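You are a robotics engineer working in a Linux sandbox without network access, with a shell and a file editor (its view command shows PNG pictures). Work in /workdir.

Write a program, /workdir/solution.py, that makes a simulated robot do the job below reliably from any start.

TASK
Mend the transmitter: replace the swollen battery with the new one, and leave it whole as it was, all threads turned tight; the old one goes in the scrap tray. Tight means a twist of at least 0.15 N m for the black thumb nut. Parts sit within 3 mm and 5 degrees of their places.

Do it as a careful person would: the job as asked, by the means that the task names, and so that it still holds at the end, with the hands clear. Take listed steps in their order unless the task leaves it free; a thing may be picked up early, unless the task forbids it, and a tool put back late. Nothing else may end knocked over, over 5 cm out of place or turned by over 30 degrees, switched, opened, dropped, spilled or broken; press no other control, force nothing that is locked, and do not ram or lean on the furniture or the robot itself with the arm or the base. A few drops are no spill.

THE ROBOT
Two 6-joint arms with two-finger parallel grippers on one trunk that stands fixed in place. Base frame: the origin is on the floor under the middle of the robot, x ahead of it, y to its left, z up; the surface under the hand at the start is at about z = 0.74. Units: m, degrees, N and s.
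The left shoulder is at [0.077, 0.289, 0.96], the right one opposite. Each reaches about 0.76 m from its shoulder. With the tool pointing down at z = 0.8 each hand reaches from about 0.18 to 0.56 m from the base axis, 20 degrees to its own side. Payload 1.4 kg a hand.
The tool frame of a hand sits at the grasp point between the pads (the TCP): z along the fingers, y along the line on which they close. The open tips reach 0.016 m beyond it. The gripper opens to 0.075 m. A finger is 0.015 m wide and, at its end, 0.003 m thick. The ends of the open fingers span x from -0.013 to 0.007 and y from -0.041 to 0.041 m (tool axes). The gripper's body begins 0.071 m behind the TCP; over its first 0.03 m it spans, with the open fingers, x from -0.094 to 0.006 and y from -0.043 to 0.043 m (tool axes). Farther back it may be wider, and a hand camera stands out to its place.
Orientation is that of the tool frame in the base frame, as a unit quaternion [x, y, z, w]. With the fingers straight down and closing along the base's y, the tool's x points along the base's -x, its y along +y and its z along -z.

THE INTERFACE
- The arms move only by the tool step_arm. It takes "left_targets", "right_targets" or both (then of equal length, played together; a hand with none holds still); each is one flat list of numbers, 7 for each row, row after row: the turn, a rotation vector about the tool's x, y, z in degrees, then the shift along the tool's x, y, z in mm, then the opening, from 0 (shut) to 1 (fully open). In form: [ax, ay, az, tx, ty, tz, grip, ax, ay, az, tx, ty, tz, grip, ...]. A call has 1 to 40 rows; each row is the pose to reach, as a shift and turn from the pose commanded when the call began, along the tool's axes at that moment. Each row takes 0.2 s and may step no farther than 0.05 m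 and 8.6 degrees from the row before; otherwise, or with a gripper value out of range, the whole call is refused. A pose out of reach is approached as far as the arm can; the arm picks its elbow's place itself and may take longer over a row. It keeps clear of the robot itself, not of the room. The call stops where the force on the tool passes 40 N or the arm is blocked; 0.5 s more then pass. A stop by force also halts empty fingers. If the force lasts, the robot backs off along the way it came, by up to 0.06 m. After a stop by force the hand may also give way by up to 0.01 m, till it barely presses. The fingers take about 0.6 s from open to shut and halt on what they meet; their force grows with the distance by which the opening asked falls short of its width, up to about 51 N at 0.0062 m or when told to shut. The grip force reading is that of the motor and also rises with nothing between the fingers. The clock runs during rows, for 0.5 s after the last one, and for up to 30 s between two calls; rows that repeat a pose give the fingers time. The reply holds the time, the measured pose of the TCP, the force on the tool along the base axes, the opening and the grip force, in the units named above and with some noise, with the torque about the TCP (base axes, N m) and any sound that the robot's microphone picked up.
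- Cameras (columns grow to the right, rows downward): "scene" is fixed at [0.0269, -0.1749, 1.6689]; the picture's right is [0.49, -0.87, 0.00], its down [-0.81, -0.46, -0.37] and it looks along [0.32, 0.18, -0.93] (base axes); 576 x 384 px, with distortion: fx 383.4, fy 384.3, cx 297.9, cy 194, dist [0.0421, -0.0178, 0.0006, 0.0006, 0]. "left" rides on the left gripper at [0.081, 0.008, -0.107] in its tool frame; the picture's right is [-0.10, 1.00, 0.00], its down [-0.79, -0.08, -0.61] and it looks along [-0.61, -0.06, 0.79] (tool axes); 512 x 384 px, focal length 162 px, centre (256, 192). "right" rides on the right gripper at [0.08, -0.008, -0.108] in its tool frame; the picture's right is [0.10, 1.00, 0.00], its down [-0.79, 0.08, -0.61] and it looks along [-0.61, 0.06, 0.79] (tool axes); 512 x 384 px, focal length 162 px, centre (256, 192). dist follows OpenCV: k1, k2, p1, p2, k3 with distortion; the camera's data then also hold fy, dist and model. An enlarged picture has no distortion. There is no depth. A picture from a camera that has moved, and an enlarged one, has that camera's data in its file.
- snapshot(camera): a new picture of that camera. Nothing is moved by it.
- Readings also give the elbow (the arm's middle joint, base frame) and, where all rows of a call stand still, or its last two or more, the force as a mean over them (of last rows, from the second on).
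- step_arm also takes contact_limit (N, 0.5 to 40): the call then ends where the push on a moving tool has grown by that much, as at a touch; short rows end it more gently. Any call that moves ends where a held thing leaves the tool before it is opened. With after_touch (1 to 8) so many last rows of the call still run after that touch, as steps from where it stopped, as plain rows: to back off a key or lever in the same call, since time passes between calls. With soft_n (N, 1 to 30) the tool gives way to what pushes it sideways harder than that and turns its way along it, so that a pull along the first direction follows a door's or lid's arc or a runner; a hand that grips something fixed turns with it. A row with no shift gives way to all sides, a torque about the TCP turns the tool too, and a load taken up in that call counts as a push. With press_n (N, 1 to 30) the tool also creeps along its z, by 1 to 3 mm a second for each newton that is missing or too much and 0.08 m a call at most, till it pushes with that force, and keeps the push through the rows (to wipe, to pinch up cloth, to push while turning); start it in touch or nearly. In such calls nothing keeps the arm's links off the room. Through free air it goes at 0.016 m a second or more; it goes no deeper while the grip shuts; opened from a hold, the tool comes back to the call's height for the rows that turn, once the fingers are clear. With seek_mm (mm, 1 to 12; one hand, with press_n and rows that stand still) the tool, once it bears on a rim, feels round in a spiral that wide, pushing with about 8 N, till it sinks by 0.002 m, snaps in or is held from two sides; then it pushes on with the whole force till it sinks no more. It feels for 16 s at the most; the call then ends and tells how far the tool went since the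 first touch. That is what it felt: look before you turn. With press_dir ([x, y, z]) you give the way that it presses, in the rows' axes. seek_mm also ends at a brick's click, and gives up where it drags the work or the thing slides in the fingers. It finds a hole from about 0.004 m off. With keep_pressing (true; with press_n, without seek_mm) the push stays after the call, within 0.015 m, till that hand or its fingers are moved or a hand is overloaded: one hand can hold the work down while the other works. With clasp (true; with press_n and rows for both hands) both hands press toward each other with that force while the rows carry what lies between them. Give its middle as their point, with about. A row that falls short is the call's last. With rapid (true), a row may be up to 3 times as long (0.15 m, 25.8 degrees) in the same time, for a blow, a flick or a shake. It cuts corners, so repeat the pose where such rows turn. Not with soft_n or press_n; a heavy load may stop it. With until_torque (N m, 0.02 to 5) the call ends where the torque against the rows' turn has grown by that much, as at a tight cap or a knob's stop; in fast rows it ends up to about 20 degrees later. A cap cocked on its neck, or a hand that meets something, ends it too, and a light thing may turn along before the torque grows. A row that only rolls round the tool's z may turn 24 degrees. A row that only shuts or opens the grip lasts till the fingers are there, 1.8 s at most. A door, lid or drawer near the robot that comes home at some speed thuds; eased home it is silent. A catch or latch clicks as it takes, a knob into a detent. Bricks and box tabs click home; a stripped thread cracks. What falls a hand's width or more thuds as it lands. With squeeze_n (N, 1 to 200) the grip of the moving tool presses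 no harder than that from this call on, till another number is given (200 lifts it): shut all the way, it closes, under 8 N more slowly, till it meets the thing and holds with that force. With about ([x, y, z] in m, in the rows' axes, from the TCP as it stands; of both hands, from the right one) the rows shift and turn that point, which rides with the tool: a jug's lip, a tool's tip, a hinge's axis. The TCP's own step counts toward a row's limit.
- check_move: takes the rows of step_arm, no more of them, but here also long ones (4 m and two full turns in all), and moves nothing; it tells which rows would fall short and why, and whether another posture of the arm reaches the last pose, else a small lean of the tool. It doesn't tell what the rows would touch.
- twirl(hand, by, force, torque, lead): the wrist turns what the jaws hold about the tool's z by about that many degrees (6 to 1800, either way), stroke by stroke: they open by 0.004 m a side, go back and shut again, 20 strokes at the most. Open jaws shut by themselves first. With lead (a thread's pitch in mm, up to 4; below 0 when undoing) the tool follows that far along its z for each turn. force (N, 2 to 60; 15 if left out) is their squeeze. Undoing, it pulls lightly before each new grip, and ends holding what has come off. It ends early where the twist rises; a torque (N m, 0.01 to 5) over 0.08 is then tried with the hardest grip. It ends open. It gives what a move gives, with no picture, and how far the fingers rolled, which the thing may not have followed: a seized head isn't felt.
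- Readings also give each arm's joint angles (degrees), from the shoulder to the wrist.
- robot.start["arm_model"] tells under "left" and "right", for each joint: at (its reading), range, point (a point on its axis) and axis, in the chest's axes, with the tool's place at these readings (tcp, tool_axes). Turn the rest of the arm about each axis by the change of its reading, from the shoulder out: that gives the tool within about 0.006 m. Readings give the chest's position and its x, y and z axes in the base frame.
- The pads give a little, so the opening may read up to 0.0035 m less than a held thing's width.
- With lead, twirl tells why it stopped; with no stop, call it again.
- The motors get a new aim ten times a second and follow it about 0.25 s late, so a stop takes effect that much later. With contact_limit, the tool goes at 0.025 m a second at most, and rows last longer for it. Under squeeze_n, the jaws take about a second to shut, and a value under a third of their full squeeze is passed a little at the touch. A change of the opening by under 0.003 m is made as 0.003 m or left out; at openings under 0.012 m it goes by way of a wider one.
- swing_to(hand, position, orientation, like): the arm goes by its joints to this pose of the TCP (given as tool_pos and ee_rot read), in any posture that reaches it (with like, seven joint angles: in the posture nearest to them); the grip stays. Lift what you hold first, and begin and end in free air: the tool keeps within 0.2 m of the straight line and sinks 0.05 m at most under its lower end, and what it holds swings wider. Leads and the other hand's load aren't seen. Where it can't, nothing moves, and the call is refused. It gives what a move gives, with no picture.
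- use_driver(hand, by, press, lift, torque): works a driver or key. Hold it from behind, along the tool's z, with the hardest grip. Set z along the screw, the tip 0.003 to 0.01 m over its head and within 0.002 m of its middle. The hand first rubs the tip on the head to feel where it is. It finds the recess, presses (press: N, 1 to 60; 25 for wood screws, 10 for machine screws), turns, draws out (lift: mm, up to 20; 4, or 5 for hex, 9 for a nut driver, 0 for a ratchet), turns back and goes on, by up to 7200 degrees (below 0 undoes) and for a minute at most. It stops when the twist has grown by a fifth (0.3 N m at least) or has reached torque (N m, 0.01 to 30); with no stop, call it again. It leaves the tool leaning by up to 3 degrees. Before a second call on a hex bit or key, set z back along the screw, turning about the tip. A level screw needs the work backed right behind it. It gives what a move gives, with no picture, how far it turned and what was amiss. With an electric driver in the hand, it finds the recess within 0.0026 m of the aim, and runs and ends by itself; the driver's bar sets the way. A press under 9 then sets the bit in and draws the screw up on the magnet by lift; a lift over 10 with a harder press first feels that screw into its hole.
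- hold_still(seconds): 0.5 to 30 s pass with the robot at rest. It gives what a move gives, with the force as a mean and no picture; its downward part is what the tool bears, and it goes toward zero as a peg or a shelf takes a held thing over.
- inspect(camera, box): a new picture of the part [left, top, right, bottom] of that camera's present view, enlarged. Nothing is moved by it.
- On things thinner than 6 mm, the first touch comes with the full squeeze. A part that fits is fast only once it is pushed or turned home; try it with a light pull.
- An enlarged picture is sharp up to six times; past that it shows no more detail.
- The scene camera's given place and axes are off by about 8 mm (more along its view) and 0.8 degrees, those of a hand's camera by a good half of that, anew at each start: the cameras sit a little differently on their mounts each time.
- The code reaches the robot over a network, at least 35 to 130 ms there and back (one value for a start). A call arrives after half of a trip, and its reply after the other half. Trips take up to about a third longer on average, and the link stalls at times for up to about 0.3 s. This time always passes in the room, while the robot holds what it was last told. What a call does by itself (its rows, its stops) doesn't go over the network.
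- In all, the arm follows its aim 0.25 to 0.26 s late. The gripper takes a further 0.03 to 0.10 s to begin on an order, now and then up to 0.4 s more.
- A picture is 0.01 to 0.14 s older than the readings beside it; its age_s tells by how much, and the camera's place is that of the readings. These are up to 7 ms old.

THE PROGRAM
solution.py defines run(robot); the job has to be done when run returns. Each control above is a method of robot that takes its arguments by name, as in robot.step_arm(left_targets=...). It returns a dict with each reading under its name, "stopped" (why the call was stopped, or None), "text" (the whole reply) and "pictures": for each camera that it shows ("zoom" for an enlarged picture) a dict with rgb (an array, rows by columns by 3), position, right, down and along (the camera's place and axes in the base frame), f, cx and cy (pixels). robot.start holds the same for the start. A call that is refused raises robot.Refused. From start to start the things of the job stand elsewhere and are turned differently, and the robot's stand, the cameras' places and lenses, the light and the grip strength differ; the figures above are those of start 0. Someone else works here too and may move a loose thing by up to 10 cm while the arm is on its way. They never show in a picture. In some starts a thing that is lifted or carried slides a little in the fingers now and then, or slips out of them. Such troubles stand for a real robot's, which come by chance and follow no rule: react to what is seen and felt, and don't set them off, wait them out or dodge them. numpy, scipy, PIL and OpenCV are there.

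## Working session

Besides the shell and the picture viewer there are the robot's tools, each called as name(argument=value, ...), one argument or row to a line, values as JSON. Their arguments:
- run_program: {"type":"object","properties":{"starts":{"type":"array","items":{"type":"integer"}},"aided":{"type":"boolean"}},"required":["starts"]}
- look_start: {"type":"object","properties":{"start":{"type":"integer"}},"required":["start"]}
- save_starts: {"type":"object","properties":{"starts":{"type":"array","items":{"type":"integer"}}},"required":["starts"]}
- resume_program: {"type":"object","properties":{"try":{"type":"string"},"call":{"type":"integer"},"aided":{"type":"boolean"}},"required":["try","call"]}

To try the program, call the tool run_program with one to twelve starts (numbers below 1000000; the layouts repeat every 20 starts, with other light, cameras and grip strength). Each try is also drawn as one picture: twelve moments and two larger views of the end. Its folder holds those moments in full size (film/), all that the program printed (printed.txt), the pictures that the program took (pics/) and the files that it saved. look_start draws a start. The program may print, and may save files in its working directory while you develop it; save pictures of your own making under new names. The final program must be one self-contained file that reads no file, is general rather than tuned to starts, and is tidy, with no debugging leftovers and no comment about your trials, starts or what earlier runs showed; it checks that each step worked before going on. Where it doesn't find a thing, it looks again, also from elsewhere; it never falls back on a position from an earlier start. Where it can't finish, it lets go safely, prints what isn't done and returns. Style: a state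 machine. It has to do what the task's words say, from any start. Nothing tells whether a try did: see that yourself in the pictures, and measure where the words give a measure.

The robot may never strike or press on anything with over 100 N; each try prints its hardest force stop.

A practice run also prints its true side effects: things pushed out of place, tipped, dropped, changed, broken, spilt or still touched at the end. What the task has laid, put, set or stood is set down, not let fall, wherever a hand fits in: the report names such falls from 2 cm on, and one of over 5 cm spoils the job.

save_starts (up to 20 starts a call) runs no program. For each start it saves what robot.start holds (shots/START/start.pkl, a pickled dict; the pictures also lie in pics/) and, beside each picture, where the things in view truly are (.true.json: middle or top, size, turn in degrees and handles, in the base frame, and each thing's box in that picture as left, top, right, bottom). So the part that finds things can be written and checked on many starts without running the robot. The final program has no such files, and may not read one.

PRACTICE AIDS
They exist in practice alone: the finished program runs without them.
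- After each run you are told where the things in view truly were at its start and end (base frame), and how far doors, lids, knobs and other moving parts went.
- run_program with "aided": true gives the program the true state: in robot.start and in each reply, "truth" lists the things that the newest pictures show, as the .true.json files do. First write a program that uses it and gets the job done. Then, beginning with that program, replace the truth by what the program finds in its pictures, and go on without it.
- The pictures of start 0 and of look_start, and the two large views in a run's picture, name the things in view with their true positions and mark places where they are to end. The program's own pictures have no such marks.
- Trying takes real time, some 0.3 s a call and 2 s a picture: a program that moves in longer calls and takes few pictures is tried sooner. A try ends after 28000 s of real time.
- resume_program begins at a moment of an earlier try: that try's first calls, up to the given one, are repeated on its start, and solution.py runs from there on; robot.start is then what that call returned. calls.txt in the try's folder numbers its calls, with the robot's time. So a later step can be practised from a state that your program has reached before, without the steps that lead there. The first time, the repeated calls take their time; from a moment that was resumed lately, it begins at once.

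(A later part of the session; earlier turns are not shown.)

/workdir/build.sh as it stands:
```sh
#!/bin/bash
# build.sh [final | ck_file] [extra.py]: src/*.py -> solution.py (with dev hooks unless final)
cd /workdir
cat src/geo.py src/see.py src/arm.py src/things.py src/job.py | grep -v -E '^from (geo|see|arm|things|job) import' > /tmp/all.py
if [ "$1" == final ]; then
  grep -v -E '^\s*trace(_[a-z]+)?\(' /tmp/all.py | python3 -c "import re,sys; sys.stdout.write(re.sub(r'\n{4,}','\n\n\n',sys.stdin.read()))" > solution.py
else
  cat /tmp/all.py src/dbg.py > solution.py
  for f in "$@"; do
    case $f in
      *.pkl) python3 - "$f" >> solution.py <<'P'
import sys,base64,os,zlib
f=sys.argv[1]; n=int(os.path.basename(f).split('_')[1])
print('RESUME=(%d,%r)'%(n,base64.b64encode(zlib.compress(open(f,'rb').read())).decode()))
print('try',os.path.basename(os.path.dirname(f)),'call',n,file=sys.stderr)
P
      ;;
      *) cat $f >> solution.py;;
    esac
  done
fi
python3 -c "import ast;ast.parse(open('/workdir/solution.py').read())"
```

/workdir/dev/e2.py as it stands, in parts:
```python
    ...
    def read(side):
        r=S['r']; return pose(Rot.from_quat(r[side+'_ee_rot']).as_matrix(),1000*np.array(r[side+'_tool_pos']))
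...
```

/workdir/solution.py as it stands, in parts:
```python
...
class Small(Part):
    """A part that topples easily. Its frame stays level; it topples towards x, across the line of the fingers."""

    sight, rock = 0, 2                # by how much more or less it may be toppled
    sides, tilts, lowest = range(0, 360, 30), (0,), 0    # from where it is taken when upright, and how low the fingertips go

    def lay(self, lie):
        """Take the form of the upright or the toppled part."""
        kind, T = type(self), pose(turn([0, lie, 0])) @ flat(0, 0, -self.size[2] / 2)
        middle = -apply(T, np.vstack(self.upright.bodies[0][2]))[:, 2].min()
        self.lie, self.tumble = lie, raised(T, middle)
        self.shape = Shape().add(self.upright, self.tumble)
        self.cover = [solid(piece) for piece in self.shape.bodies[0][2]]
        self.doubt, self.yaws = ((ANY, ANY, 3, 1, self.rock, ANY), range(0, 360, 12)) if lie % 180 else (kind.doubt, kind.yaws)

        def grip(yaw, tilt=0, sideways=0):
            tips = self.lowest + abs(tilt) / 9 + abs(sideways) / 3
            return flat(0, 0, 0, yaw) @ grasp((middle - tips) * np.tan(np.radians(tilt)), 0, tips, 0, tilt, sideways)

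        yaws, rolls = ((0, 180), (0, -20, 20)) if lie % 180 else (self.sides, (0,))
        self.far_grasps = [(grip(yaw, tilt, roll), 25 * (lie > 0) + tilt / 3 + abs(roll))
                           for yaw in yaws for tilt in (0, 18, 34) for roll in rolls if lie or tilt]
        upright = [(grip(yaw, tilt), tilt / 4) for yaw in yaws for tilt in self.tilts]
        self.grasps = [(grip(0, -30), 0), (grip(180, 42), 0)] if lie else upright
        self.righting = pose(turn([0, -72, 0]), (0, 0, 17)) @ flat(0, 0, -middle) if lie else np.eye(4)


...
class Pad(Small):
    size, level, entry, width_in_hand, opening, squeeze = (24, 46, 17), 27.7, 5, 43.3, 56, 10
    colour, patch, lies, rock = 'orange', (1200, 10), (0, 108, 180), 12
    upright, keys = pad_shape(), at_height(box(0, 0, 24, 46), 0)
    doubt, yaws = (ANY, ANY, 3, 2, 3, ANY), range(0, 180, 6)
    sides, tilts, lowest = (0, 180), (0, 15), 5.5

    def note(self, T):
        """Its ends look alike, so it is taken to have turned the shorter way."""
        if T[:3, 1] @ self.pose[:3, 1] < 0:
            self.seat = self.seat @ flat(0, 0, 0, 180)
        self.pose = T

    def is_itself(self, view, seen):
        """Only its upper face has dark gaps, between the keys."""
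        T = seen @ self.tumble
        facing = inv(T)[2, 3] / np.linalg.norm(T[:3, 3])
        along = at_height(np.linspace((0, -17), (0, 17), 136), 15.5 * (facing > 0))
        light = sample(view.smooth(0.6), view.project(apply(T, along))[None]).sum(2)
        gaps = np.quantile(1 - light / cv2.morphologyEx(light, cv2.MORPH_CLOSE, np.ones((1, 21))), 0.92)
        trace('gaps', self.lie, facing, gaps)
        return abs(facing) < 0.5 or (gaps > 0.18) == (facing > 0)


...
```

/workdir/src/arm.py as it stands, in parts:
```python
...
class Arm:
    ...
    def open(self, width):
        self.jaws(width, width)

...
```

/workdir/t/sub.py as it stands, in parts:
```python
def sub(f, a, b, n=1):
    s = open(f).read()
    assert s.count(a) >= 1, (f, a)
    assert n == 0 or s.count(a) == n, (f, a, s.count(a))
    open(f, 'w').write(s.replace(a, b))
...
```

```bash
cd /workdir && sed -n 470,924p src/job.py
```

```text
            self.to, self.targets = 'table', (poses, costs + gap(poses, arm.tool) / 25)
            return self.carry
        if not lost:
            self.overlook(self.body, self.worker)
        return self.find if part is not None and part.place == 'loose' else self.plan

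    def find(self):
        self.search(self.active, self.part)
        return self.behold

    def behold(self):
        """See from above how the part lies."""
        part, board = self.part, self.body.board
        self.overlook(part)
        if part is self.body.pad:    # it must not lie where the board is to be taken or put
            part.unsure = board.place != 'seat' and bool(self.inside(part.pose) or board.distance(board.pose, part.pose[:3, 3]) < 15)
        if part is board:
            return self.check_pad
        return self.examine if isinstance(part, Nut) and not part.lie else self.plan

    def check_board(self):
        """After a mishap at the open transmitter, see whether the board still lies in its seat."""
        board = self.part = self.body.board
        self.shaken = False
        self.overlook(self.body, self.worker)
        if self.seating(board, 0) < board.slack:
            return self.check_pad
        board.place, board.fast = 'loose', False
        return self.find

    def check_pad(self):
        """The pad only lies on the board. If it has jumped out, it is seen to once the board lies flat on the table."""
        board, pad = self.body.board, self.body.pad
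        out = pad.place == 'seat' and (board.unsure or self.seating(pad, 0) > pad.slack)
        board.unsure = out and bool(self.inside(board.pose) or (tilt_of(board.pose) > 5 and not board.unsure))
        if board.unsure or not out:
            return self.plan
        self.part, pad.pose, pad.place, pad.fast = pad, self.seat_of(pad), 'loose', False
        return self.find

    def examine(self):
        """Only a look from low down shows on which end a nut stands. If there is no room for that, it is moved first."""
        arm, nut = self.active, self.part
        for _ in range(2):
            tools = nut.pose @ nut.low_views
            sights = apply(tools, np.linspace(arm.mount[:3, 3], (-60, 0, 110), 14))
            room = np.min([other.distance(other.pose, sights).min(1) for other in self.others(nut)], 0)
            costs = np.where(room > 8, self.strain(arm, tools, nut) + (30 - room).clip(0), np.inf)
            if costs.min() > 50:
                break
            self.failed.append(tools[costs.argmin()])
            arm.grip = 50
            arm.travel(tools[costs.argmin()], CRUISE)
            width = nut.top_width(arm.picture(apply(nut.pose, nut.corners(10)), 6), inv(arm.eye) @ nut.pose)
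            trace('ends', width)
            trace_truth('nut', '-')
            if 11 < width < 14.5 or 16 < width < 22:
                nut.lay(180 * (width < 15))
                nut.unsure = False
                self.failed.pop()
                return self.plan
        nut.unsure = not nut.unsure
        return self.plan

    # Fetching a part.

    def plan(self):
        body, self.errands = self.body, self.errands + 1
        for arm in self.arms:
            arm.heard = ''
        if self.errands > 80 or (not self.to_do() and self.home is None):
            return self.finish
        if not self.to_do():
            self.bench = self.home
            moved = gap(body.pose, self.home) > 30 or abs(yaw_of(inv(self.home) @ body.pose)) > 15
            return self.slide if moved else self.finish
        if gap(body.pose, self.bench) > 45:
            return self.arrange
        if self.shaken and body.board.place == 'seat' and body.plate.place == 'loose' and not self.inside(body.plate.pose):
            return self.check_board
        self.part, to = self.to_do()[0]
        self.arm, self.grip, self.to, self.targets = self.choose(self.part, to)
        self.route = None
        return self.approach

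    def approach(self):
        arm, part, before = self.arm, self.part, self.part.pose
        self.use(arm)
        arm.grip = part.opening
        self.failed.append(part.pose @ self.grip)
        arm.travel(arm.drawn_in((part.pose @ self.grip @ back(part.depth + 25))[None])[0], CRUISE)
        thing = self.body if part.place == 'seat' else part
        if not self.look(arm, thing, 30):
            self.search(arm, thing)
            return self.plan
        self.failed.pop()
        if gap(before, part.pose) > 25 or arm.spare(part.pose @ self.grip) < 4:
            return self.plan
        if part.place == 'seat' and isinstance(part, Nut):
            arm.move(part.pose @ self.grip @ back(5), 10)
            return self.screw if self.to == 'seat' else self.unscrew
        if part.place == 'seat' and part.snaps:
            return self.regrip if self.to == 'seat' else self.pry if part.fast else self.pick
        return self.pick

    def reach(self, arm, thing, grip, above, ground=None):
        """Lower the open fingers round a thing from that far above, to the ground if its height is given, and shut them."""
        self.failed.append(thing.pose @ grip)
        arm.move(thing.pose @ grip @ back(above + 4), 12)
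        self.see(arm, self.body if thing.place == 'seat' else thing)
        goal = thing.pose @ grip
        arm.settle(goal @ back(above + 4), 1.5)
        if ground is not None:
            goal = raised(goal, ground + 4 - apply(grip, hand_points(thing.opening)[:2])[:, 2].min())
        arm.move(goal, 6)
        arm.settle(goal, 1.2)
        if ground is not None and not arm.touch_down(12):
            raise Trouble(f'the fingers meet no ground beside the {thing.name}')
        arm.shut(thing)
        self.failed.pop()

    def take(self, T):
        """Note that the fingers hold the part, which is at T."""
        arm, part = self.arm, self.part
        arm.load, arm.held, part.place, part.fast = part, inv(arm.tool) @ T, 'hand', False

    def pick(self):
        arm, part = self.arm, self.part
        if isinstance(part, Round):
            self.reach(arm, part, self.grip, part.depth, 0)
            self.take(arm.tool @ inv(self.grip))
            self.see_load(arm, (5, 1, 0.3, 1, 1, 0.1))
        else:
            self.reach(arm, part, self.grip, part.depth)
            self.take(part.pose)
        return self.lift

    def lift(self):
        arm, part = self.arm, self.part
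        host = self.inside(arm.tool @ arm.held)
        arm.move(raised(arm.tool, part.entry + 8), 4)
        self.see_load(arm)
        if host is self.body and part.snaps:
            self.see(arm, self.body, 6)
            if self.offset(arm.tool @ arm.held)[2, 3] < 4:
                arm.touch_down(40)
                arm.load, arm.heard, part.place, part.fast = None, '', 'seat', True
                raise Trouble(f'the {part.name} sticks in the housing')
        return self.carry

    def pry(self):
        """Lever a part out of its push fit: the fingertips bear on the transmitter, so that it stays down."""
        arm, part = self.arm, self.part
        self.reach(arm, part, self.grip @ pose(None, (5, 0, 0)), part.depth, part.ground)
        start, held = arm.tool, inv(arm.tool) @ part.pose
        for tilt, force in ((3, 4), (7, 7), (12, 10), (18, 13)):
            if 'pop' not in arm.heard:
                arm.move(start @ pose(None, (-5, 0, 0)) @ pose(turn([0, -tilt, 0])) @ pose(None, (5, 0, 0)), push=down(force))
        if 'pop' not in arm.heard:
            self.failed.append(start)
            raise Trouble(f'the {part.name} does not come out')
        arm.move(raised(arm.tool, 5))
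        self.take(flat(*(arm.tool @ held)[:3, 3], yaw_of(part.pose)))
        return self.lift

    def stroke(self, way):
        """The joints for one turn of the hand on the nut, corrected by a look at both ends and the middle."""
        arm, nut, routes = self.arm, self.part, []
        yaws = arm.bearing(nut.pose) + way * STROKE

        def poses(yaws):
            return flat(*nut.pose[:3, 3], yaws) @ grasp(0, 0, 5, 0)

        for k in (12, 6, 0):
            arm.go(arm.route(poses(np.linspace(arm.spin(), yaws[k], 8))), learn=0.3, rapid=True)
            self.see(arm, self.body, 6)
            routes.append(arm.route(poses(yaws)))
        weights = [np.interp(np.arange(13), (0, 6, 12), row) for row in np.eye(3)[::-1]]
        return list(np.einsum('rk,rkj->kj', weights, routes))

    def grip_nut(self, way):
        """Take the nut at the start of a stroke. The stroke is measured anew when the nut has strayed from it."""
        arm, nut = self.arm, self.part
        if self.route is not None:
            arm.go(self.route[::-1][np.abs(np.array(self.route)[::-1, 5] - arm.q[5]).argmin():], rapid=True)
            self.see(arm, self.body, 6)
            trace('stray', gap(arm.true(arm.forward(self.route[0])), nut.pose), gap(arm.tool, nut.pose))
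        if self.route is None or gap(arm.true(arm.forward(self.route[0])), nut.pose) > 2.5:
            self.route = self.stroke(way)
        if gap(arm.tool, nut.pose) > 2.5:
            arm.settle(arm.true(arm.forward(self.route[0])), 2)
        arm.shut(nut)

    def unscrew(self):
        """One stroke. From the turn on where the thread may end, a light lift tells whether the nut is free."""
        arm, nut = self.arm, self.part
        self.grip_nut(1)
        start = arm.spin()
        whole = arm.send(arm.aims_for(self.route[1:]), rapid=True)
        nut.turned += arm.spin() - start
        if whole and nut.turned > nut.full_turn:
            self.see(arm, self.body, 6)
            low = arm.tool[2, 3]
            arm.move(raised(arm.tool, 6), 3)
            self.see(arm, self.body, 6)
            rise = arm.tool[2, 3] - low
            trace('rise', rise)
            if rise > 3:
                nut.turned = nut.full_turn
                self.take(raised(nut.pose, nut.sunk + rise))
                return self.lift
            arm.go(self.route[-1:])
        arm.open(nut.opening)
        if nut.turned > 2 * nut.full_turn:
            raise Trouble('the nut does not come off')
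        return self.unscrew

    # Delivering it.

    def carry(self):
        arm, part = self.arm, self.part
        self.use(arm)
        poses, costs = self.targets
        if self.to == 'table' and part.spot is not None and self.puts(arm, part, 'table', (part.spot, 0), inv(arm.held)) < np.inf:
            poses, costs = part.spot[None], np.zeros(1)
        rolls = np.abs(arm.joints_for(poses @ inv(arm.held))[:, 5] - arm.q[5])
        costs = self.puts(arm, part, self.to, (poses, costs), inv(arm.held)) + rolls / 40
        if costs.min(initial=np.inf) == np.inf:
            if self.to == 'table':    # the grasp as it was planned does reach the table
                arm.held = inv(self.grip)
            raise Trouble(f'the {part.name} cannot be brought to the {self.to} in this grasp')
        self.goal = poses[costs.argmin()].copy()
        above = self.goal @ flat(0, part.aside, 45) if self.to == 'seat' else raised(self.goal, 35)
        self.failed.append(self.goal @ inv(arm.held))
        arm.travel(arm.drawn_in((above @ inv(arm.held))[None])[0], CRUISE)
        self.failed.pop()
        self.see_load(arm)
        host = {'seat': self.body, 'tray': self.tray}.get(self.to)
        if host:
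            before = host.pose
            if not self.look(arm, host, 30):
                self.search(arm, host)
            if gap(before, host.pose) > 25 or self.active is not arm or gap(arm.tool @ arm.held, above) > 100:
                self.targets = self.goals(arm, part, self.to)
                return self.carry
        return self.insert if self.to == 'seat' else self.set_down

    def set_down(self):
        arm, part = self.arm, self.part
        if self.to == 'tray':
            self.goal[:2, 3] = self.tray.pose[:2, 3]
        arm.move(raised(self.goal, 7) @ inv(arm.held), 10)
        if not arm.touch_down(30):
            raise Trouble(f'the {part.name} meets no ground')
        trace('ground', (arm.tool @ arm.held)[2, 3] - self.goal[2, 3])
        if (arm.tool @ arm.held)[2, 3] > self.goal[2, 3] + (22 if part.lie else 15 if self.to == 'tray' else 10):
            self.top.block(apply(self.goal, part.dots()))
            part.spot = None
            raise Trouble(f'something lies under the {part.name}')
        return self.release

    def offset(self, T):
        """The part's pose T in the frame of its seat; a round part may be turned any way."""
        T = inv(self.body.pose @ self.part.seat) @ T
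        return T @ flat(0, 0, 0, -yaw_of(T)) if isinstance(self.part, Round) else T

    def above_seat(self, height, aside=0):
        """The tool's pose that holds the load at that height over its seat."""
        arm, seat = self.arm, self.body.pose @ self.part.seat
        yaw = yaw_of(inv(seat) @ arm.tool @ arm.held) if isinstance(self.part, Round) else 0
        return seat @ flat(0, aside, height, yaw) @ inv(arm.held)

    def heights(self):
        """How high the load's keys are over the level at which they engage."""
        return apply(self.offset(self.arm.tool @ self.arm.held), self.part.keys)[:, 2] - self.part.entry

    def misses(self, q):
        """Where the load's keys would pass that level in a dip from the joints q, counted from their marks."""
        arm, part = self.arm, self.part
        high, low = (apply(self.offset(arm.true(arm.forward(q + (0, dip, 0, 0, 0, 0))) @ arm.held), part.keys) for dip in (0, 0.5))
        return (high + (low - high) * (high[:, 2:] - part.entry) / (high - low)[:, 2:] - part.keys)[:, :2]

    def align(self, bias):
        """Bring the load just over its seat. The last millimetres are the wrist's, a joint at a time where that will do."""
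        arm, part = self.arm, self.part
        for _ in range(14):
            if not self.track(arm):
                arm.move(self.above_seat(part.entry + 12, part.aside / 2), 6)
                self.see(arm, self.body, 10)
            miss, heights = self.misses(arm.q) - bias, self.heights()
            trace('align', self.offset(arm.tool @ arm.held), 'miss', miss.ravel(), 'h', heights)
            if np.abs(miss).max() > 4 or tilt_of(self.offset(arm.tool @ arm.held)) > 1.6 or not 0.4 < heights.min() / part.hover < 1.8:
                arm.move(self.above_seat(part.entry + part.hover), 6, learn=0.3)
                arm.creep(np.zeros(6))
            elif np.linalg.norm(miss, axis=1).max() < part.play:
                return
            else:
                steps = np.diag([0.1, 0.1, 0.4]) @ np.eye(6)[3:]
                effects = np.array([(self.misses(arm.q + step) - bias - miss).ravel() for step in steps])
                shares = np.linalg.lstsq(effects.T, -miss.ravel(), rcond=None)[0]
                gains = np.abs(shares) * np.abs(effects).max(1)
                arm.creep(0.7 * (shares * (gains >= min(0.6 * part.play, gains.max()))) @ steps)
        if np.abs(self.misses(arm.q)).max() > 6:
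            raise Trouble(f'the {part.name} cannot be brought over its seat')

    def insert(self):
        """Dip the load at its seat till it goes in; each new attempt aims a little differently."""
        arm, part = self.arm, self.part
        arm.move(self.above_seat(part.entry + 10), 10, learn=0.3)
        for attempt in range(10):
            if not self.see_load(arm):
                raise Trouble(f'the {part.name} is not made out in the fingers')
            self.align(turn([0, 0, 137.5 * attempt])[:2, 0] * 0.45 * np.sqrt(max(0, attempt - 1)))
            trace_look(self)
            arm.dip(self.heights().max() + 3.5)
            self.see_load(arm)
            self.track(arm)
            trace('dipped', self.offset(arm.tool @ arm.held), self.heights())
            trace_look(self)
            if self.heights().max() < -1 and np.abs(self.misses(arm.q)).max() < 5:
                arm.move(self.above_seat(max(part.entry - 6, part.sunk + 1)), 3)
                for _ in range(3):
                    arm.touch_down(part.entry + 3)
                    self.track(arm)
                    trace('sunk', self.offset(arm.tool @ arm.held))
                    trace_look(self)
                    if self.offset(arm.tool @ arm.held)[2, 3] < part.sunk + part.slack:
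                        return self.press if part.snaps else self.release
            sight, error = (arm.tool @ arm.held - arm.eye)[:3, 3], self.heights()[0] - 0.5
            if isinstance(part, Round) and 1 < abs(error) < 6:    # it stands on its pin, which shows how far it is from the camera
                arm.held = inv(arm.tool) @ pose(None, -sight * error / sight[2]) @ arm.tool @ arm.held
            arm.move(raised(arm.tool, part.hover - self.heights().min()), 4)
            arm.creep(np.zeros(6))
        raise Trouble(f'the {part.name} does not go in')

    def regrip(self):
        """Take hold anew of a part that lies in its seat but has not snapped."""
        self.reach(self.arm, self.part, raised(self.grip, 3), self.part.depth)
        self.take(self.part.pose)
        return self.press

    def press(self):
        """Push a part home, harder each time, till its snap is heard."""
        arm, part = self.arm, self.part
        for force in part.forces:
            if 'snap' not in arm.heard:
                arm.press(force)
                trace_look(self)
        part.presses += 1
        part.silent = 'snap' not in arm.heard
        part.fast = not part.silent or part.presses > 3
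        self.failed += [arm.tool] * (not part.fast)
        return self.release

    def release(self):
        arm, part = self.arm, self.part
        part.pose, arm.load, part.spot = arm.tool @ arm.held, None, None
        arm.open(part.opening)
        part.place = 'seat' if part.fast else 'loose'
        arm.move(arm.tool @ back(part.depth + 12), 10)
        if part.amiss:
            return self.behold
        if not part.fast:
            self.review(part)
        astray = self.to == 'seat' and part.place == 'loose'
        part.unsure, self.shaken = astray and isinstance(part, Nut), astray or self.shaken
        return self.check_pad if part is self.body.board and part.place == 'seat' else self.plan

    def seat_of(self, part):
        """Where a part sits when it is in its place. That of the pad goes with the board."""
        body = self.body
        return (body.board.pose @ inv(body.board.seat) if part is body.pad else body.pose) @ part.seat

    def seating(self, part, expected):
        """How high over its seat the camera finds a part; infinite if it is not in line with it."""
        arm, seat = self.active, self.seat_of(part)
        seen, quality = self.measure(arm, part, raised(seat, expected), (2, 2, 2, 1, 1, part.doubt[5]), 3)
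        if quality < SURE:
            return np.inf
        off, eye = inv(seat) @ arm.eye @ seen, (inv(seat) @ arm.eye)[:3, 3]
        place, ray = off[:3, 3], off[:3, 3] - eye
        if isinstance(part, Round):    # the distance of a small thing is unsure, its direction is not
            place, off = place - ray * (place[:2] @ ray[:2]) / (ray[:2] @ ray[:2]), off @ flat(0, 0, 0, -yaw_of(off))
        trace('seating', part.name, place, turn_of(off))
        trace_truth(part.name[-5:])
        return place[2] if np.linalg.norm(place[:2]) < 3 and np.linalg.norm(turn_of(off)) < 4 else np.inf

    def review(self, part):
        """Look where a part has come to lie, and name its place."""
        arm, body = self.arm, self.body
        if self.inside(part.pose) is body:
            relative = inv(body.pose) @ part.pose
            if part is not body.plate:
                self.see(arm, body)
            part.pose = body.pose @ relative
            if abs(self.seating(part, part.sunk) - part.sunk) < part.slack:
                part.place, part.pose = 'seat', body.pose @ part.seat
                part.fast = not part.snaps and not isinstance(part, Nut)
                return
        self.see(arm, part, 6)
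        if self.inside(part.pose) is self.tray:
            part.place = 'tray'

    def screw(self):
        """One quick stroke, as long as the thread has that much left."""
        arm, nut = self.arm, self.part
        if nut.turned < np.ptp(STROKE) + 100:
            return self.tighten
        self.grip_nut(-1)
        start = arm.spin()
        whole = arm.send(arm.aims_for(self.route[1:], down(2)), rapid=True, until_torque=0.18)
        nut.turned += arm.spin() - start
        trace('screwed', nut.turned, arm.twist())
        bears = not whole or arm.twist() > 0.18
        arm.open(nut.opening)
        return self.tighten if bears else self.screw

    def tighten(self):
        """One slow stroke, in shorter steps once the nut bears, till the wrist feels it tight."""
        arm, nut = self.arm, self.part
        self.grip_nut(-1)
        start, route, k, twists = arm.spin(), np.array(self.route).T, 0, [0, 0]
        while k < len(STROKE) - 1 and np.mean(twists[-2:]) < TIGHT:
            k += 1 if twists[-1] < 0.1 else 0.3
            if not arm.send(arm.aims_for([np.array([np.interp(k, range(len(STROKE)), joint) for joint in route])], down(3))):
                break
            twists.append(arm.twist())
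        nut.turned += arm.spin() - start
        trace('twists', nut.turned, [float(t) for t in twists], arm.width)
        arm.open(nut.opening)
        if np.mean(twists[-2:]) >= TIGHT:
            return self.check_nut
        if nut.turned < -nut.full_turn:
            nut.turned = nut.full_turn
            raise Trouble('the nut does not get tight')
        return self.screw

    def check_nut(self):
        """A tight nut must be down on the plate, and the plate down on the housing."""
        arm, nut = self.arm, self.part
        arm.move(arm.tool @ back(20), 10)
        self.see(arm, self.body, 6)
        if self.seating(nut, 0) > 3:
            raise Trouble('the nut is not down on the plate')
        nut.fast = True
        if nut.turned > 700:
            self.body.new.fast = False
            raise Trouble('the plate stands too high, so the transmitter is opened again')
        nut.turned = 0
        return self.plan


def run(robot):
    job = Job(robot)
    job.run(job.prepare)
```

```bash
cd /workdir && cat t/sub.py && python3 - <<'P'
exec(open('t/sub.py').read())
sub(T,"""    sides, tilts, lowest = range(0, 360, 30), (0,), 0    # from where it is taken when upright, and how low the fingertips go
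""","""    sides, tilts = range(0, 360, 30), (0,)    # from where it is taken when upright
    lowest = (0, 0)                   # how low the fingertips go when it is upright, and when it is toppled
""")
sub(T,"tips = self.lowest + abs(tilt)","tips = self.lowest[lie > 0] + abs(tilt)")
sub(T,"(0, 180), (0, 15), 5.5","(0, 180), (0, 15), (7.8, 5.5)")
P
cp -r src bak/src_050 && ./build.sh final && awk 'length>140' solution.py; grep -n "trace\|truth" solution.py; wc solution.py; cp solution.py bak/final_050.py; cat src/arm.py
```

```text
def sub(f, a, b, n=1):
    s = open(f).read()
    assert s.count(a) >= 1, (f, a)
    assert n == 0 or s.count(a) == n, (f, a, s.count(a))
    open(f, 'w').write(s.replace(a, b))
G, S, A, J, T, D = ('/workdir/src/%s.py' % n for n in ('geo', 'see', 'arm', 'job', 'things', 'dbg'))
 1970 12601 99202 solution.py
from see import *


# ---------------------------------------------------------------- an arm

OPEN, TIPS, LEEWAY = 75.0, 16.0, 3.5    # the last: how far the opening may differ from a held thing's width
HAND = np.array([44.0, 0.0, 166.3])    # from the wrist's centre to the TCP, in the tool's axes
MOUNT = (160, 865)                     # the front and the top of the plate that carries the arms
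WRIST, UPPER_ARM, FOREARM, SHOULDER = 74.0, 264.0, 252.24, 20.0
LOWEST = np.array([-140, -88, 0, -88, -88, -118])
HIGHEST = np.array([140, 118, 161, 88, 88, 118])
STIFFNESS = np.array([80, 80, 80, 10, 10, 10])    # N m per radian
FRICTION = np.array([0.22, 0.65, 0.48, 0.36, 0.3, 0.38])    # how far an aim must lead a joint to move it
SUBSETS = np.array(list(itertools.product((False, True), repeat=6)))


def finger_shape(width):
    shape = Shape()
    for side in (-1, 1):
        corners = np.array([[-26.4, 0.2, -12], [-6.7, 0.2, 16], [6.5, 0.2, 16], [6.5, 2.75, 16], [6.5, 7.65, -11.5], [6.5, 17.4, -35]])
        corners[:, 1] = side * (width / 2 + corners[:, 1])
        shape.edge(corners[::-side], -LIGHT, 1.5, closed=False)
    return shape


def hand_solids(width):
    solids = [solid(at_height(box(-44, 0, 104, 130), -200, -66))]
    for side in (-1, 1):
        for levels in (((17, -7.5, 3.6), (-11.5, -28, 8.5)), ((-11.5, -28, 8.5), (-70, -85, 34))):
            solids.append(solid([(x, side * (width / 2 + y), z) for z, back, thick in levels for x in (back, 7.3) for y in (-0.6, thick)]))
    return solids


def hand_points(width):
    """The points of fingers, body and camera that would touch something first."""
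    half = [(0, width / 2 + 3, 16), (6.5, width / 2 + 8, -12), (-27, width / 2 + 8, -12), (-37, width / 2 + 10, -23),
            (-55, width / 2 + 15, -42), (6.5, width / 2 + 18, -38), (6, 45, -68), (-45, 45, -70), (-94, 45, -71), (-94, 15, -71),
            (-100, 45, -150), (50, 15, -115), (80, 22, -90), (108, 22, -110)]
    return np.array([(x, side * y, z) for x, y, z in half for side in (-1, 1)])


class Arm:
    """One arm with its camera.

    Its joints are the base's turn, shoulder, elbow, and the wrist's pitch, swing and roll. `read` is
    the tool's pose by the motors, `tool` the same corrected by what the camera saw. The aims sent to
    the motors lead each joint by its friction, which is learnt on the way."""

    def __init__(self, robot, side, top):
        self.robot, self.side, self.top = robot, side, top
        points = np.array(robot.start['arm_model'][side]['point']) + robot.start['chest position']
        self.base = 1000 * np.append(points[0, :2], points[1, 2])
        self.lean, self.lift = np.eye(3), 0.0
        self.band = np.array([-FRICTION, FRICTION])
        self.grip, self.load, self.held, self.heard, self.halt = OPEN, None, None, '', ''
        self.note(robot.start)
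        self.aim = self.q
        self.mount, self.mount_quality = inv(self.read) @ View(robot.start['pictures'][side]).told, 0.5

    def note(self, reply):
        self.reply = reply
        self.heard += ''.join(line for line in reply['text'].splitlines() if line.startswith('heard'))
        self.width = 1000 * reply[self.side + '_grip_width']
        read = pose(Rotation.from_quat(reply[self.side + '_ee_rot']).as_matrix(), 1000 * np.array(reply[self.side + '_tool_pos']))
        way = np.sign(self.base[1])
        q = np.delete(reply[self.side + '_joint angles'], 2) * (-way, 1, 1, 1, way, way) - (0, 0, 13.76, 0, 90 * way, 0)
        T, J = self.forward(q), self.jacobian(q)    # joints and pose are both rounded: blend them
        self.q = q + np.linalg.solve(J.T @ J + np.eye(6), J.T @ np.r_[read[:3, 3] - T[:3, 3], turn_of(read @ inv(T))])
        self.read = self.forward(self.q)

    # Kinematics.

    def forward(self, q):
        base, shoulder, elbow, pitch, swing, roll = q
        angles = np.array([shoulder, shoulder + elbow, shoulder + elbow + pitch - 166.24])
        lengths, a = np.array([UPPER_ARM, FOREARM, -WRIST]), np.radians(angles)
        place = SHOULDER + lengths @ np.sin(a), 0, lengths @ np.cos(a)
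        wrist = pose(turn([0, angles[2], 0]) @ turn([swing, 0, 0]) @ turn([0, 0, roll]), place)
        return flat(*self.base, base) @ wrist @ DOWN @ pose(None, HAND)

    def inverse(self, T):
        """The joints for a pose or a stack of poses; the elbow is negative where it is out of reach."""
        w = T[..., :3, 3] - T[..., :3, :3] @ HAND - self.base
        base = np.arctan2(w[..., 1], w[..., 0])
        R = (flat(0, 0, 0, -np.degrees(base)) @ T @ DOWN)[..., :3, :3]
        pitch = np.arctan2(R[..., 0, 2], R[..., 2, 2])
        x, z = np.hypot(w[..., 0], w[..., 1]) - SHOULDER + WRIST * np.sin(pitch), w[..., 2] + WRIST * np.cos(pitch)
        cosine = (x ** 2 + z ** 2 - UPPER_ARM ** 2 - FOREARM ** 2) / (2 * UPPER_ARM * FOREARM)
        elbow = np.arccos(cosine.clip(-1, 1)) - (cosine - 1).clip(0)
        shoulder = np.arctan2(x, z) - np.arctan2(FOREARM * np.sin(elbow), UPPER_ARM + FOREARM * np.cos(elbow))
        return np.degrees(np.stack([base, shoulder, elbow, pitch - shoulder - elbow + np.radians(166.24),
                                    -np.arcsin(R[..., 1, 2].clip(-1, 1)), np.arctan2(R[..., 1, 0], R[..., 1, 1])], -1))

    def jacobian(self, q):
        T = self.forward(q)
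        moved = [self.forward(q + 0.01 * d) for d in np.eye(6)]
        return 100 * np.array([np.r_[M[:3, 3] - T[:3, 3], turn_of(M @ inv(T))] for M in moved]).T

    def bearing(self, T):
        return np.degrees(np.arctan2(T[..., 1, 3] - self.base[1], T[..., 0, 3] - self.base[0]))

    def leaning(self, T):
        """The turn by which the tool truly differs from its reading at T."""
        R = flat(0, 0, 0, self.bearing(T))[..., :3, :3]
        return R @ self.lean @ np.swapaxes(R, -1, -2)

    def true(self, read):
        return pose(self.leaning(read) @ read[:3, :3], read[:3, 3] + (0, 0, self.lift))

    @property
    def tool(self):
        return self.true(self.read)

    @property
    def eye(self):
        return self.tool @ self.mount

    def joints_for(self, T):
        read = raised(T, -self.lift)
        read[..., :3, :3] = np.swapaxes(self.leaning(T), -1, -2) @ T[..., :3, :3]
        return self.inverse(read)

    def spare(self, T, joints=slice(6)):
        """How far the joints are from their ends at T; a stretched elbow counts as one."""
        q = self.joints_for(T)
        return np.minimum((q - LOWEST) * (1, 1, 0.3, 1, 1, 1), HIGHEST - q)[..., joints].min(-1)

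    def level(self, seen, height):
        """Correct lean and lift from a level thing at that height, seen at this pose by the camera."""
        R = turn([0, 0, self.bearing(self.read)])
        self.lean = R.T @ turn(np.degrees(np.cross((self.eye @ seen)[:3, 2], [0, 0, 1]))) @ R @ self.lean
        self.lift += height - (self.eye @ seen)[2, 3]

    # Motion.

    def send(self, aims, grips=None, **options):
        """Play joint aims, a row for each or more where they lie far apart. False if it was stopped."""
        rows, last, pace = [], self.aim, 3 if options.get('rapid') else 1
        for q, grip in zip(aims, grips or [self.grip] * len(aims)):
            q = q.clip(LOWEST + (1, 1, 3, 1, 1, 1), HIGHEST - 1)
            D = inv(self.forward(last)) @ self.forward(q)
            n = int(max(np.linalg.norm(turn_of(D)) / 8.2, np.linalg.norm(D[:3, 3]) / 46) / pace) + 1
            rows += [(last + (q - last) * k / n, grip) for k in range(1, n + 1)]
            last = q
        for k in range(0, len(rows), 40):
            origin, numbers, before = inv(self.forward(self.aim)), [], (self.aim, self.grip)
            for self.aim, self.grip in rows[k:k + 40]:
                D = origin @ self.forward(self.aim)
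                numbers += [float(x) for x in (*turn_of(D), *D[:3, 3], self.grip / OPEN)]
            try:
                self.note(self.robot.step_arm(**{self.side + '_targets': numbers}, **options))
            except self.robot.Refused as refusal:
                self.aim, self.grip = before
                raise Trouble(f'a move was refused: {refusal}')
            trace_move(self)
            if self.reply['stopped'] or 'out of reach' in self.reply['text']:
                self.halt = self.reply['stopped'] or ('too near the body' if "robot's body" in self.reply['text'] else 'out of reach')
                self.rest()
                return False
        return True

    def rest(self):
        """Set the motors' aim to the present pose. After a stop it is not known, and rows count from it."""
        self.aim = self.q
        with contextlib.suppress(self.robot.Refused):
            self.note(self.robot.swing_to(hand=self.side, position=(self.read[:3, 3] / 1000).tolist(),
                                          orientation=Rotation.from_matrix(self.read[:3, :3]).as_quat().tolist(),
                                          like=self.reply[self.side + '_joint angles']))

    def give(self, q, push):
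        """How far the aims must lead the joints for the tool to push with that force and torque."""
        return np.degrees(self.jacobian(q).T @ (np.array(push) * ([0.18 / np.pi] * 3 + [1] * 3)) / STIFFNESS)

    def aims_for(self, route, push=None):
        """Aims that take the joints along the route while the tool pushes with that force and torque."""
        q, lead, aims = self.q, (self.aim - self.q).clip(*self.band), []
        for goal in route:
            lead = np.where(goal - q > 0.015, self.band[1], np.where(goal - q < -0.015, self.band[0], lead))
            q = goal
            aims.append(q + lead + (0 if push is None else self.give(q, push)))
        return aims

    def route(self, poses):
        if self.spare(poses).min() < 0.5:
            raise Trouble(f'the {self.side} arm cannot reach {poses[-1][:3, 3].round()}')
        return list(self.joints_for(poses))

    def play(self, aims, **options):
        whole = self.send(aims, **options)
        if self.has_lost_load():
            raise Trouble(f'the {self.load.name} has left the fingers')
        if not whole:
            raise Trouble(f'the {self.side} arm was stopped: {self.halt}')

    def go(self, route, learn=0.0, push=None, **options):
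        start, aims = self.q, self.aims_for(route, push)
        self.play(aims + aims[-1:] * (learn > 0), **options)
        last = route[-1] - ([start] + route)[-2]
        way, middle, half = np.sign(last) * (np.abs(last) > 0.015), self.band.mean(0), (self.band[1] - self.band[0]) / 2
        surprise = learn * np.abs(way) * (self.aim - self.q - middle - way * half).clip(-3 * FRICTION, 3 * FRICTION)
        wider = (half + way * surprise / 2).clip(0.5 * FRICTION, 2 * FRICTION)
        self.band = (middle + surprise + way * (half - wider)).clip(-0.6, 0.6) + [-wider, wider]

    def move(self, goal, step=20.0, **options):
        self.go(self.route(line(self.tool, goal, step)), **options)

    def nudge(self, goal, learn=0.55):
        """A fine move. Each joint that moves adds an error, more so when it turns back: use the best few."""
        weights = np.array([1, 1, 0.6, 0.7, 0.7, 1.1])
        J = self.jacobian(self.q) * weights[:, None]
        wanted = J @ (self.route(goal[None])[0] - self.q)
        lead, options = self.aim - self.q - self.band.mean(0), []
        for subset in SUBSETS:
            d = np.linalg.lstsq(J * subset + 0.0, wanted, rcond=1e-4)[0] * subset
            scatter = np.linalg.norm(J, axis=0) * FRICTION * np.where(d * lead > 0, 0.06, 0.2) * subset
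            options.append((np.sum((J @ d - wanted) ** 2) + np.sum(scatter ** 2) + 0.3 * np.sum(d.clip(-1, 1) ** 2), d))
        d = min(options, key=lambda option: option[0])[1]
        if d.any():
            self.go([self.q + d / 2, self.q + d], learn)
        return d.any()

    def creep(self, change, ease=True):
        """Take up the slack of the joints that are to change, and move their aims on. The others hold best when eased."""
        way = np.sign(change)
        lead = np.maximum(way * (self.aim - self.q), way * self.band.mean(0) + 0.3 * (self.band[1] - self.band[0]))
        self.play([np.where(way == 0, self.q + self.band.mean(0) if ease else self.aim, self.q + way * lead + change)])

    def dip(self, depth):
        """Go down by the shoulder alone, which cannot stray from its arc, till the tool is that deep or is borne."""
        goal, step = self.read[2, 3] - depth, -1.8 / self.jacobian(self.q)[2, 1]
        for k in range(int(depth) + 5):
            if self.read[2, 3] > goal and (self.aim - self.q)[1] < self.band[1, 1] + 0.8:
                self.creep(np.array([0, step, 0, 0, 0, 0]), ease=k == 0)

    def settle(self, goal, within=0.8):
        for _ in range(4):
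            shift, angle = (goal - self.tool)[:3, 3] * (1, 1, 0.7), turn_of(goal @ inv(self.tool))
            if shift[2] < -1.5 and self.support() > 8:
                raise Trouble(f'the {self.side} hand is held up by something')
            if (np.linalg.norm(shift) < within and np.linalg.norm(angle) < 1.2 * within) or not self.nudge(goal):
                return

    def post(self, bearing, radius=300, height=280):
        """A pose high above the table; the bearing counts away from the other arm."""
        return flat(*self.base[:2], TABLE, bearing * np.sign(self.base[1])) @ flat(radius, 0, height) @ pose(turn([0, -10, 0])) @ DOWN

    def travel(self, goal, height):
        """Go to the goal by way of that height, in an arc round the arm's base that keeps a load level."""
        step, ends = 28 if self.load else 42, (self.tool, goal)
        a, b = (np.array([np.linalg.norm(T[:2, 3] - self.base[:2]), self.bearing(T), T[2, 3], self.joints_for(T)[[0, 5]].sum()])
                for T in ends)
        slants = [flat(0, 0, 0, -yaw) @ pose(T[:3, :3]) for T, yaw in zip(ends, (a[3], b[3]))]
        change = turn_of(slants[1] @ inv(slants[0]))
        n = int(max(np.linalg.norm((goal - self.tool)[:3, 3]) / step, np.hypot(b[3] - a[3], np.linalg.norm(change)) / 7)) + 2
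        arc = []
        for k in np.linspace(0, 1, n + 1):
            k -= np.sin(2 * np.pi * k) / 12
            radius, bearing, z, yaw = a + (b - a) * k
            place = flat(*self.base[:2], max(z, height), bearing) @ flat(radius, 0, 0, yaw - bearing)
            arc.append(place @ pose(turn(k * change)) @ slants[0])
        arc = self.drawn_in(raised(arc, (height - 26 - apply(np.array(arc), self.outline())[..., 2].min(1)).clip(0)))
        self.go(self.route(np.concatenate([line(self.tool, arc[0], step), arc[1:], line(arc[-1], goal, step / 2)])), learn=0.3)

    def rise(self, height):
        """Go straight up to that height; if the robot's body was in the way, go away from it first."""
        if self.halt == 'too near the body':
            self.move(flat(25, 0, 0) @ self.tool, 10)
        self.halt = ''
        self.move(self.drawn_in(raised(self.tool, max(0, height - self.tool[2, 3]))[None])[0], 10)

    def outline(self):
        """The outermost points of the hand and its load."""
        return np.vstack([hand_points(self.grip)] + ([apply(self.held, self.load.corners())] if self.load else []))

    def drawn_in(self, path):
        """The path, drawn in towards the arm's base where it is out of reach or meets something tall."""
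        points, depths = self.outline(), np.arange(0, 250, 3.0)

        def drawn(depth):
            moved = path + 0 * depth[..., None, None]
            moved[..., :3, 3] -= flat(0, 0, 0, self.bearing(path))[:, :3, 0] * depth[..., None]
            return moved

        choices = drawn(depths[:, None] + np.zeros(len(path)))
        needed = depths[((self.spare(choices, slice(1, 4)) > 3) & (self.top.room(apply(choices, points)) > 15)).argmax(0)]
        steps = np.arange(len(path))
        return drawn((needed - 30 * (np.abs(steps - steps[:, None]) - 1).clip(0)).max(1))

    def touch_down(self, most):
        """Sink in small steps till the tool is borne. False if it meets nothing within that depth."""
        heights = [np.inf, self.read[2, 3]]
        for _ in range(int(most / 3) + 2):
            lead, step = self.aim - self.q, self.inverse(raised(self.read, -3)) - self.q
            lead = np.where(step > 0.015, np.maximum(lead, self.band[1]), np.where(step < -0.015, np.minimum(lead, self.band[0]), lead))
            self.play([self.q + lead + step])
            heights.append(self.read[2, 3])
            if heights[-3] - heights[-1] < 1.6 or self.support() > 15:
                return True
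        return False

    def press(self, force):
        """Push straight down from where the tool is, and ease off again."""
        self.send(self.aims_for([self.q], (0, 0, -force, 0, 0, 0)) * 2)
        self.send(self.aims_for([self.q]))

    def support(self):
        """The upward force on the tool, in N."""
        return self.reply[self.side + '_ft_force'][2]

    def twist(self):
        """The torque against a clockwise turn of the hand, in N m."""
        return self.reply[self.side + '_wrist_torque'][2]

    def spin(self):
        """How far the upright hand is turned, anticlockwise."""
        return self.q[0] + self.q[5]

    # The fingers.

    def jaws(self, order, width, **options):
        """Give the fingers an order, with the arm at ease, and wait till they have come to that width."""
        aim = self.q + (self.aim - self.q).clip(*self.band)
        for _ in range(4):
            self.send([aim] * 3, [self.grip, self.grip, order], **options)
            if abs(self.width - width) < 1.8:
                break

    def open(self, width):
        self.jaws(width, width)

    def shut(self, thing):
        self.heard = ''
        self.jaws(0, thing.width_in_hand, squeeze_n=thing.squeeze)
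        if abs(self.width - thing.width_in_hand) > LEEWAY:
            raise Trouble(f'the fingers have missed the {thing.name}')

    def has_lost_load(self):
        return self.load is not None and self.width < self.load.width_in_hand - LEEWAY

    # The camera.

    def picture(self, points=None, margin=10):
        """The whole view, or the part that holds these points enlarged."""
        if points is None:
            return View(self.robot.snapshot(camera=self.side)['pictures'][self.side])
        P = apply(inv(self.eye), points)
        uv = P[:, :2] / np.maximum(P[:, 2:], 20) * 162 + (256, 192)
        low, high = (uv.min(0) - margin).clip(0, (512, 384)), (uv.max(0) + margin).clip(0, (512, 384))
        half = min(256, max((high[0] - low[0]) / 2, (high[1] - low[1]) * 2 / 3, 44)) * np.array([1, 0.75])
        middle = ((low + high) / 2).clip(half, (512, 384) - half)
        corners = [int(round(x)) for x in (*(middle - half), *(middle + half))]
        return View(self.robot.inspect(camera=self.side, box=corners)['pictures']['zoom'])

    def covers(self, thing=None):
        """What hides a thing from the camera: the hand and its load."""
        back = inv(self.mount)
        return [(hand_solids(self.width), back)] + ([(self.load.cover, back @ self.held)] if self.load not in (None, thing) else [])

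    def calibrate(self):
        """Find where the camera truly sits from the outline of the fingers."""
        shape = finger_shape(self.width)
        view = self.picture(apply(self.tool, shape.points), 16)
        T, quality = fit(view, shape, inv(self.mount), (), (15, 15, 15, 0.6, 0.6, 0.6), (40, 30, 20, 14, 10, 7, 5, 3, 3))
        trace('calibrate', self.side, quality)
        if quality > self.mount_quality:
            self.mount, self.mount_quality = inv(T), quality
```

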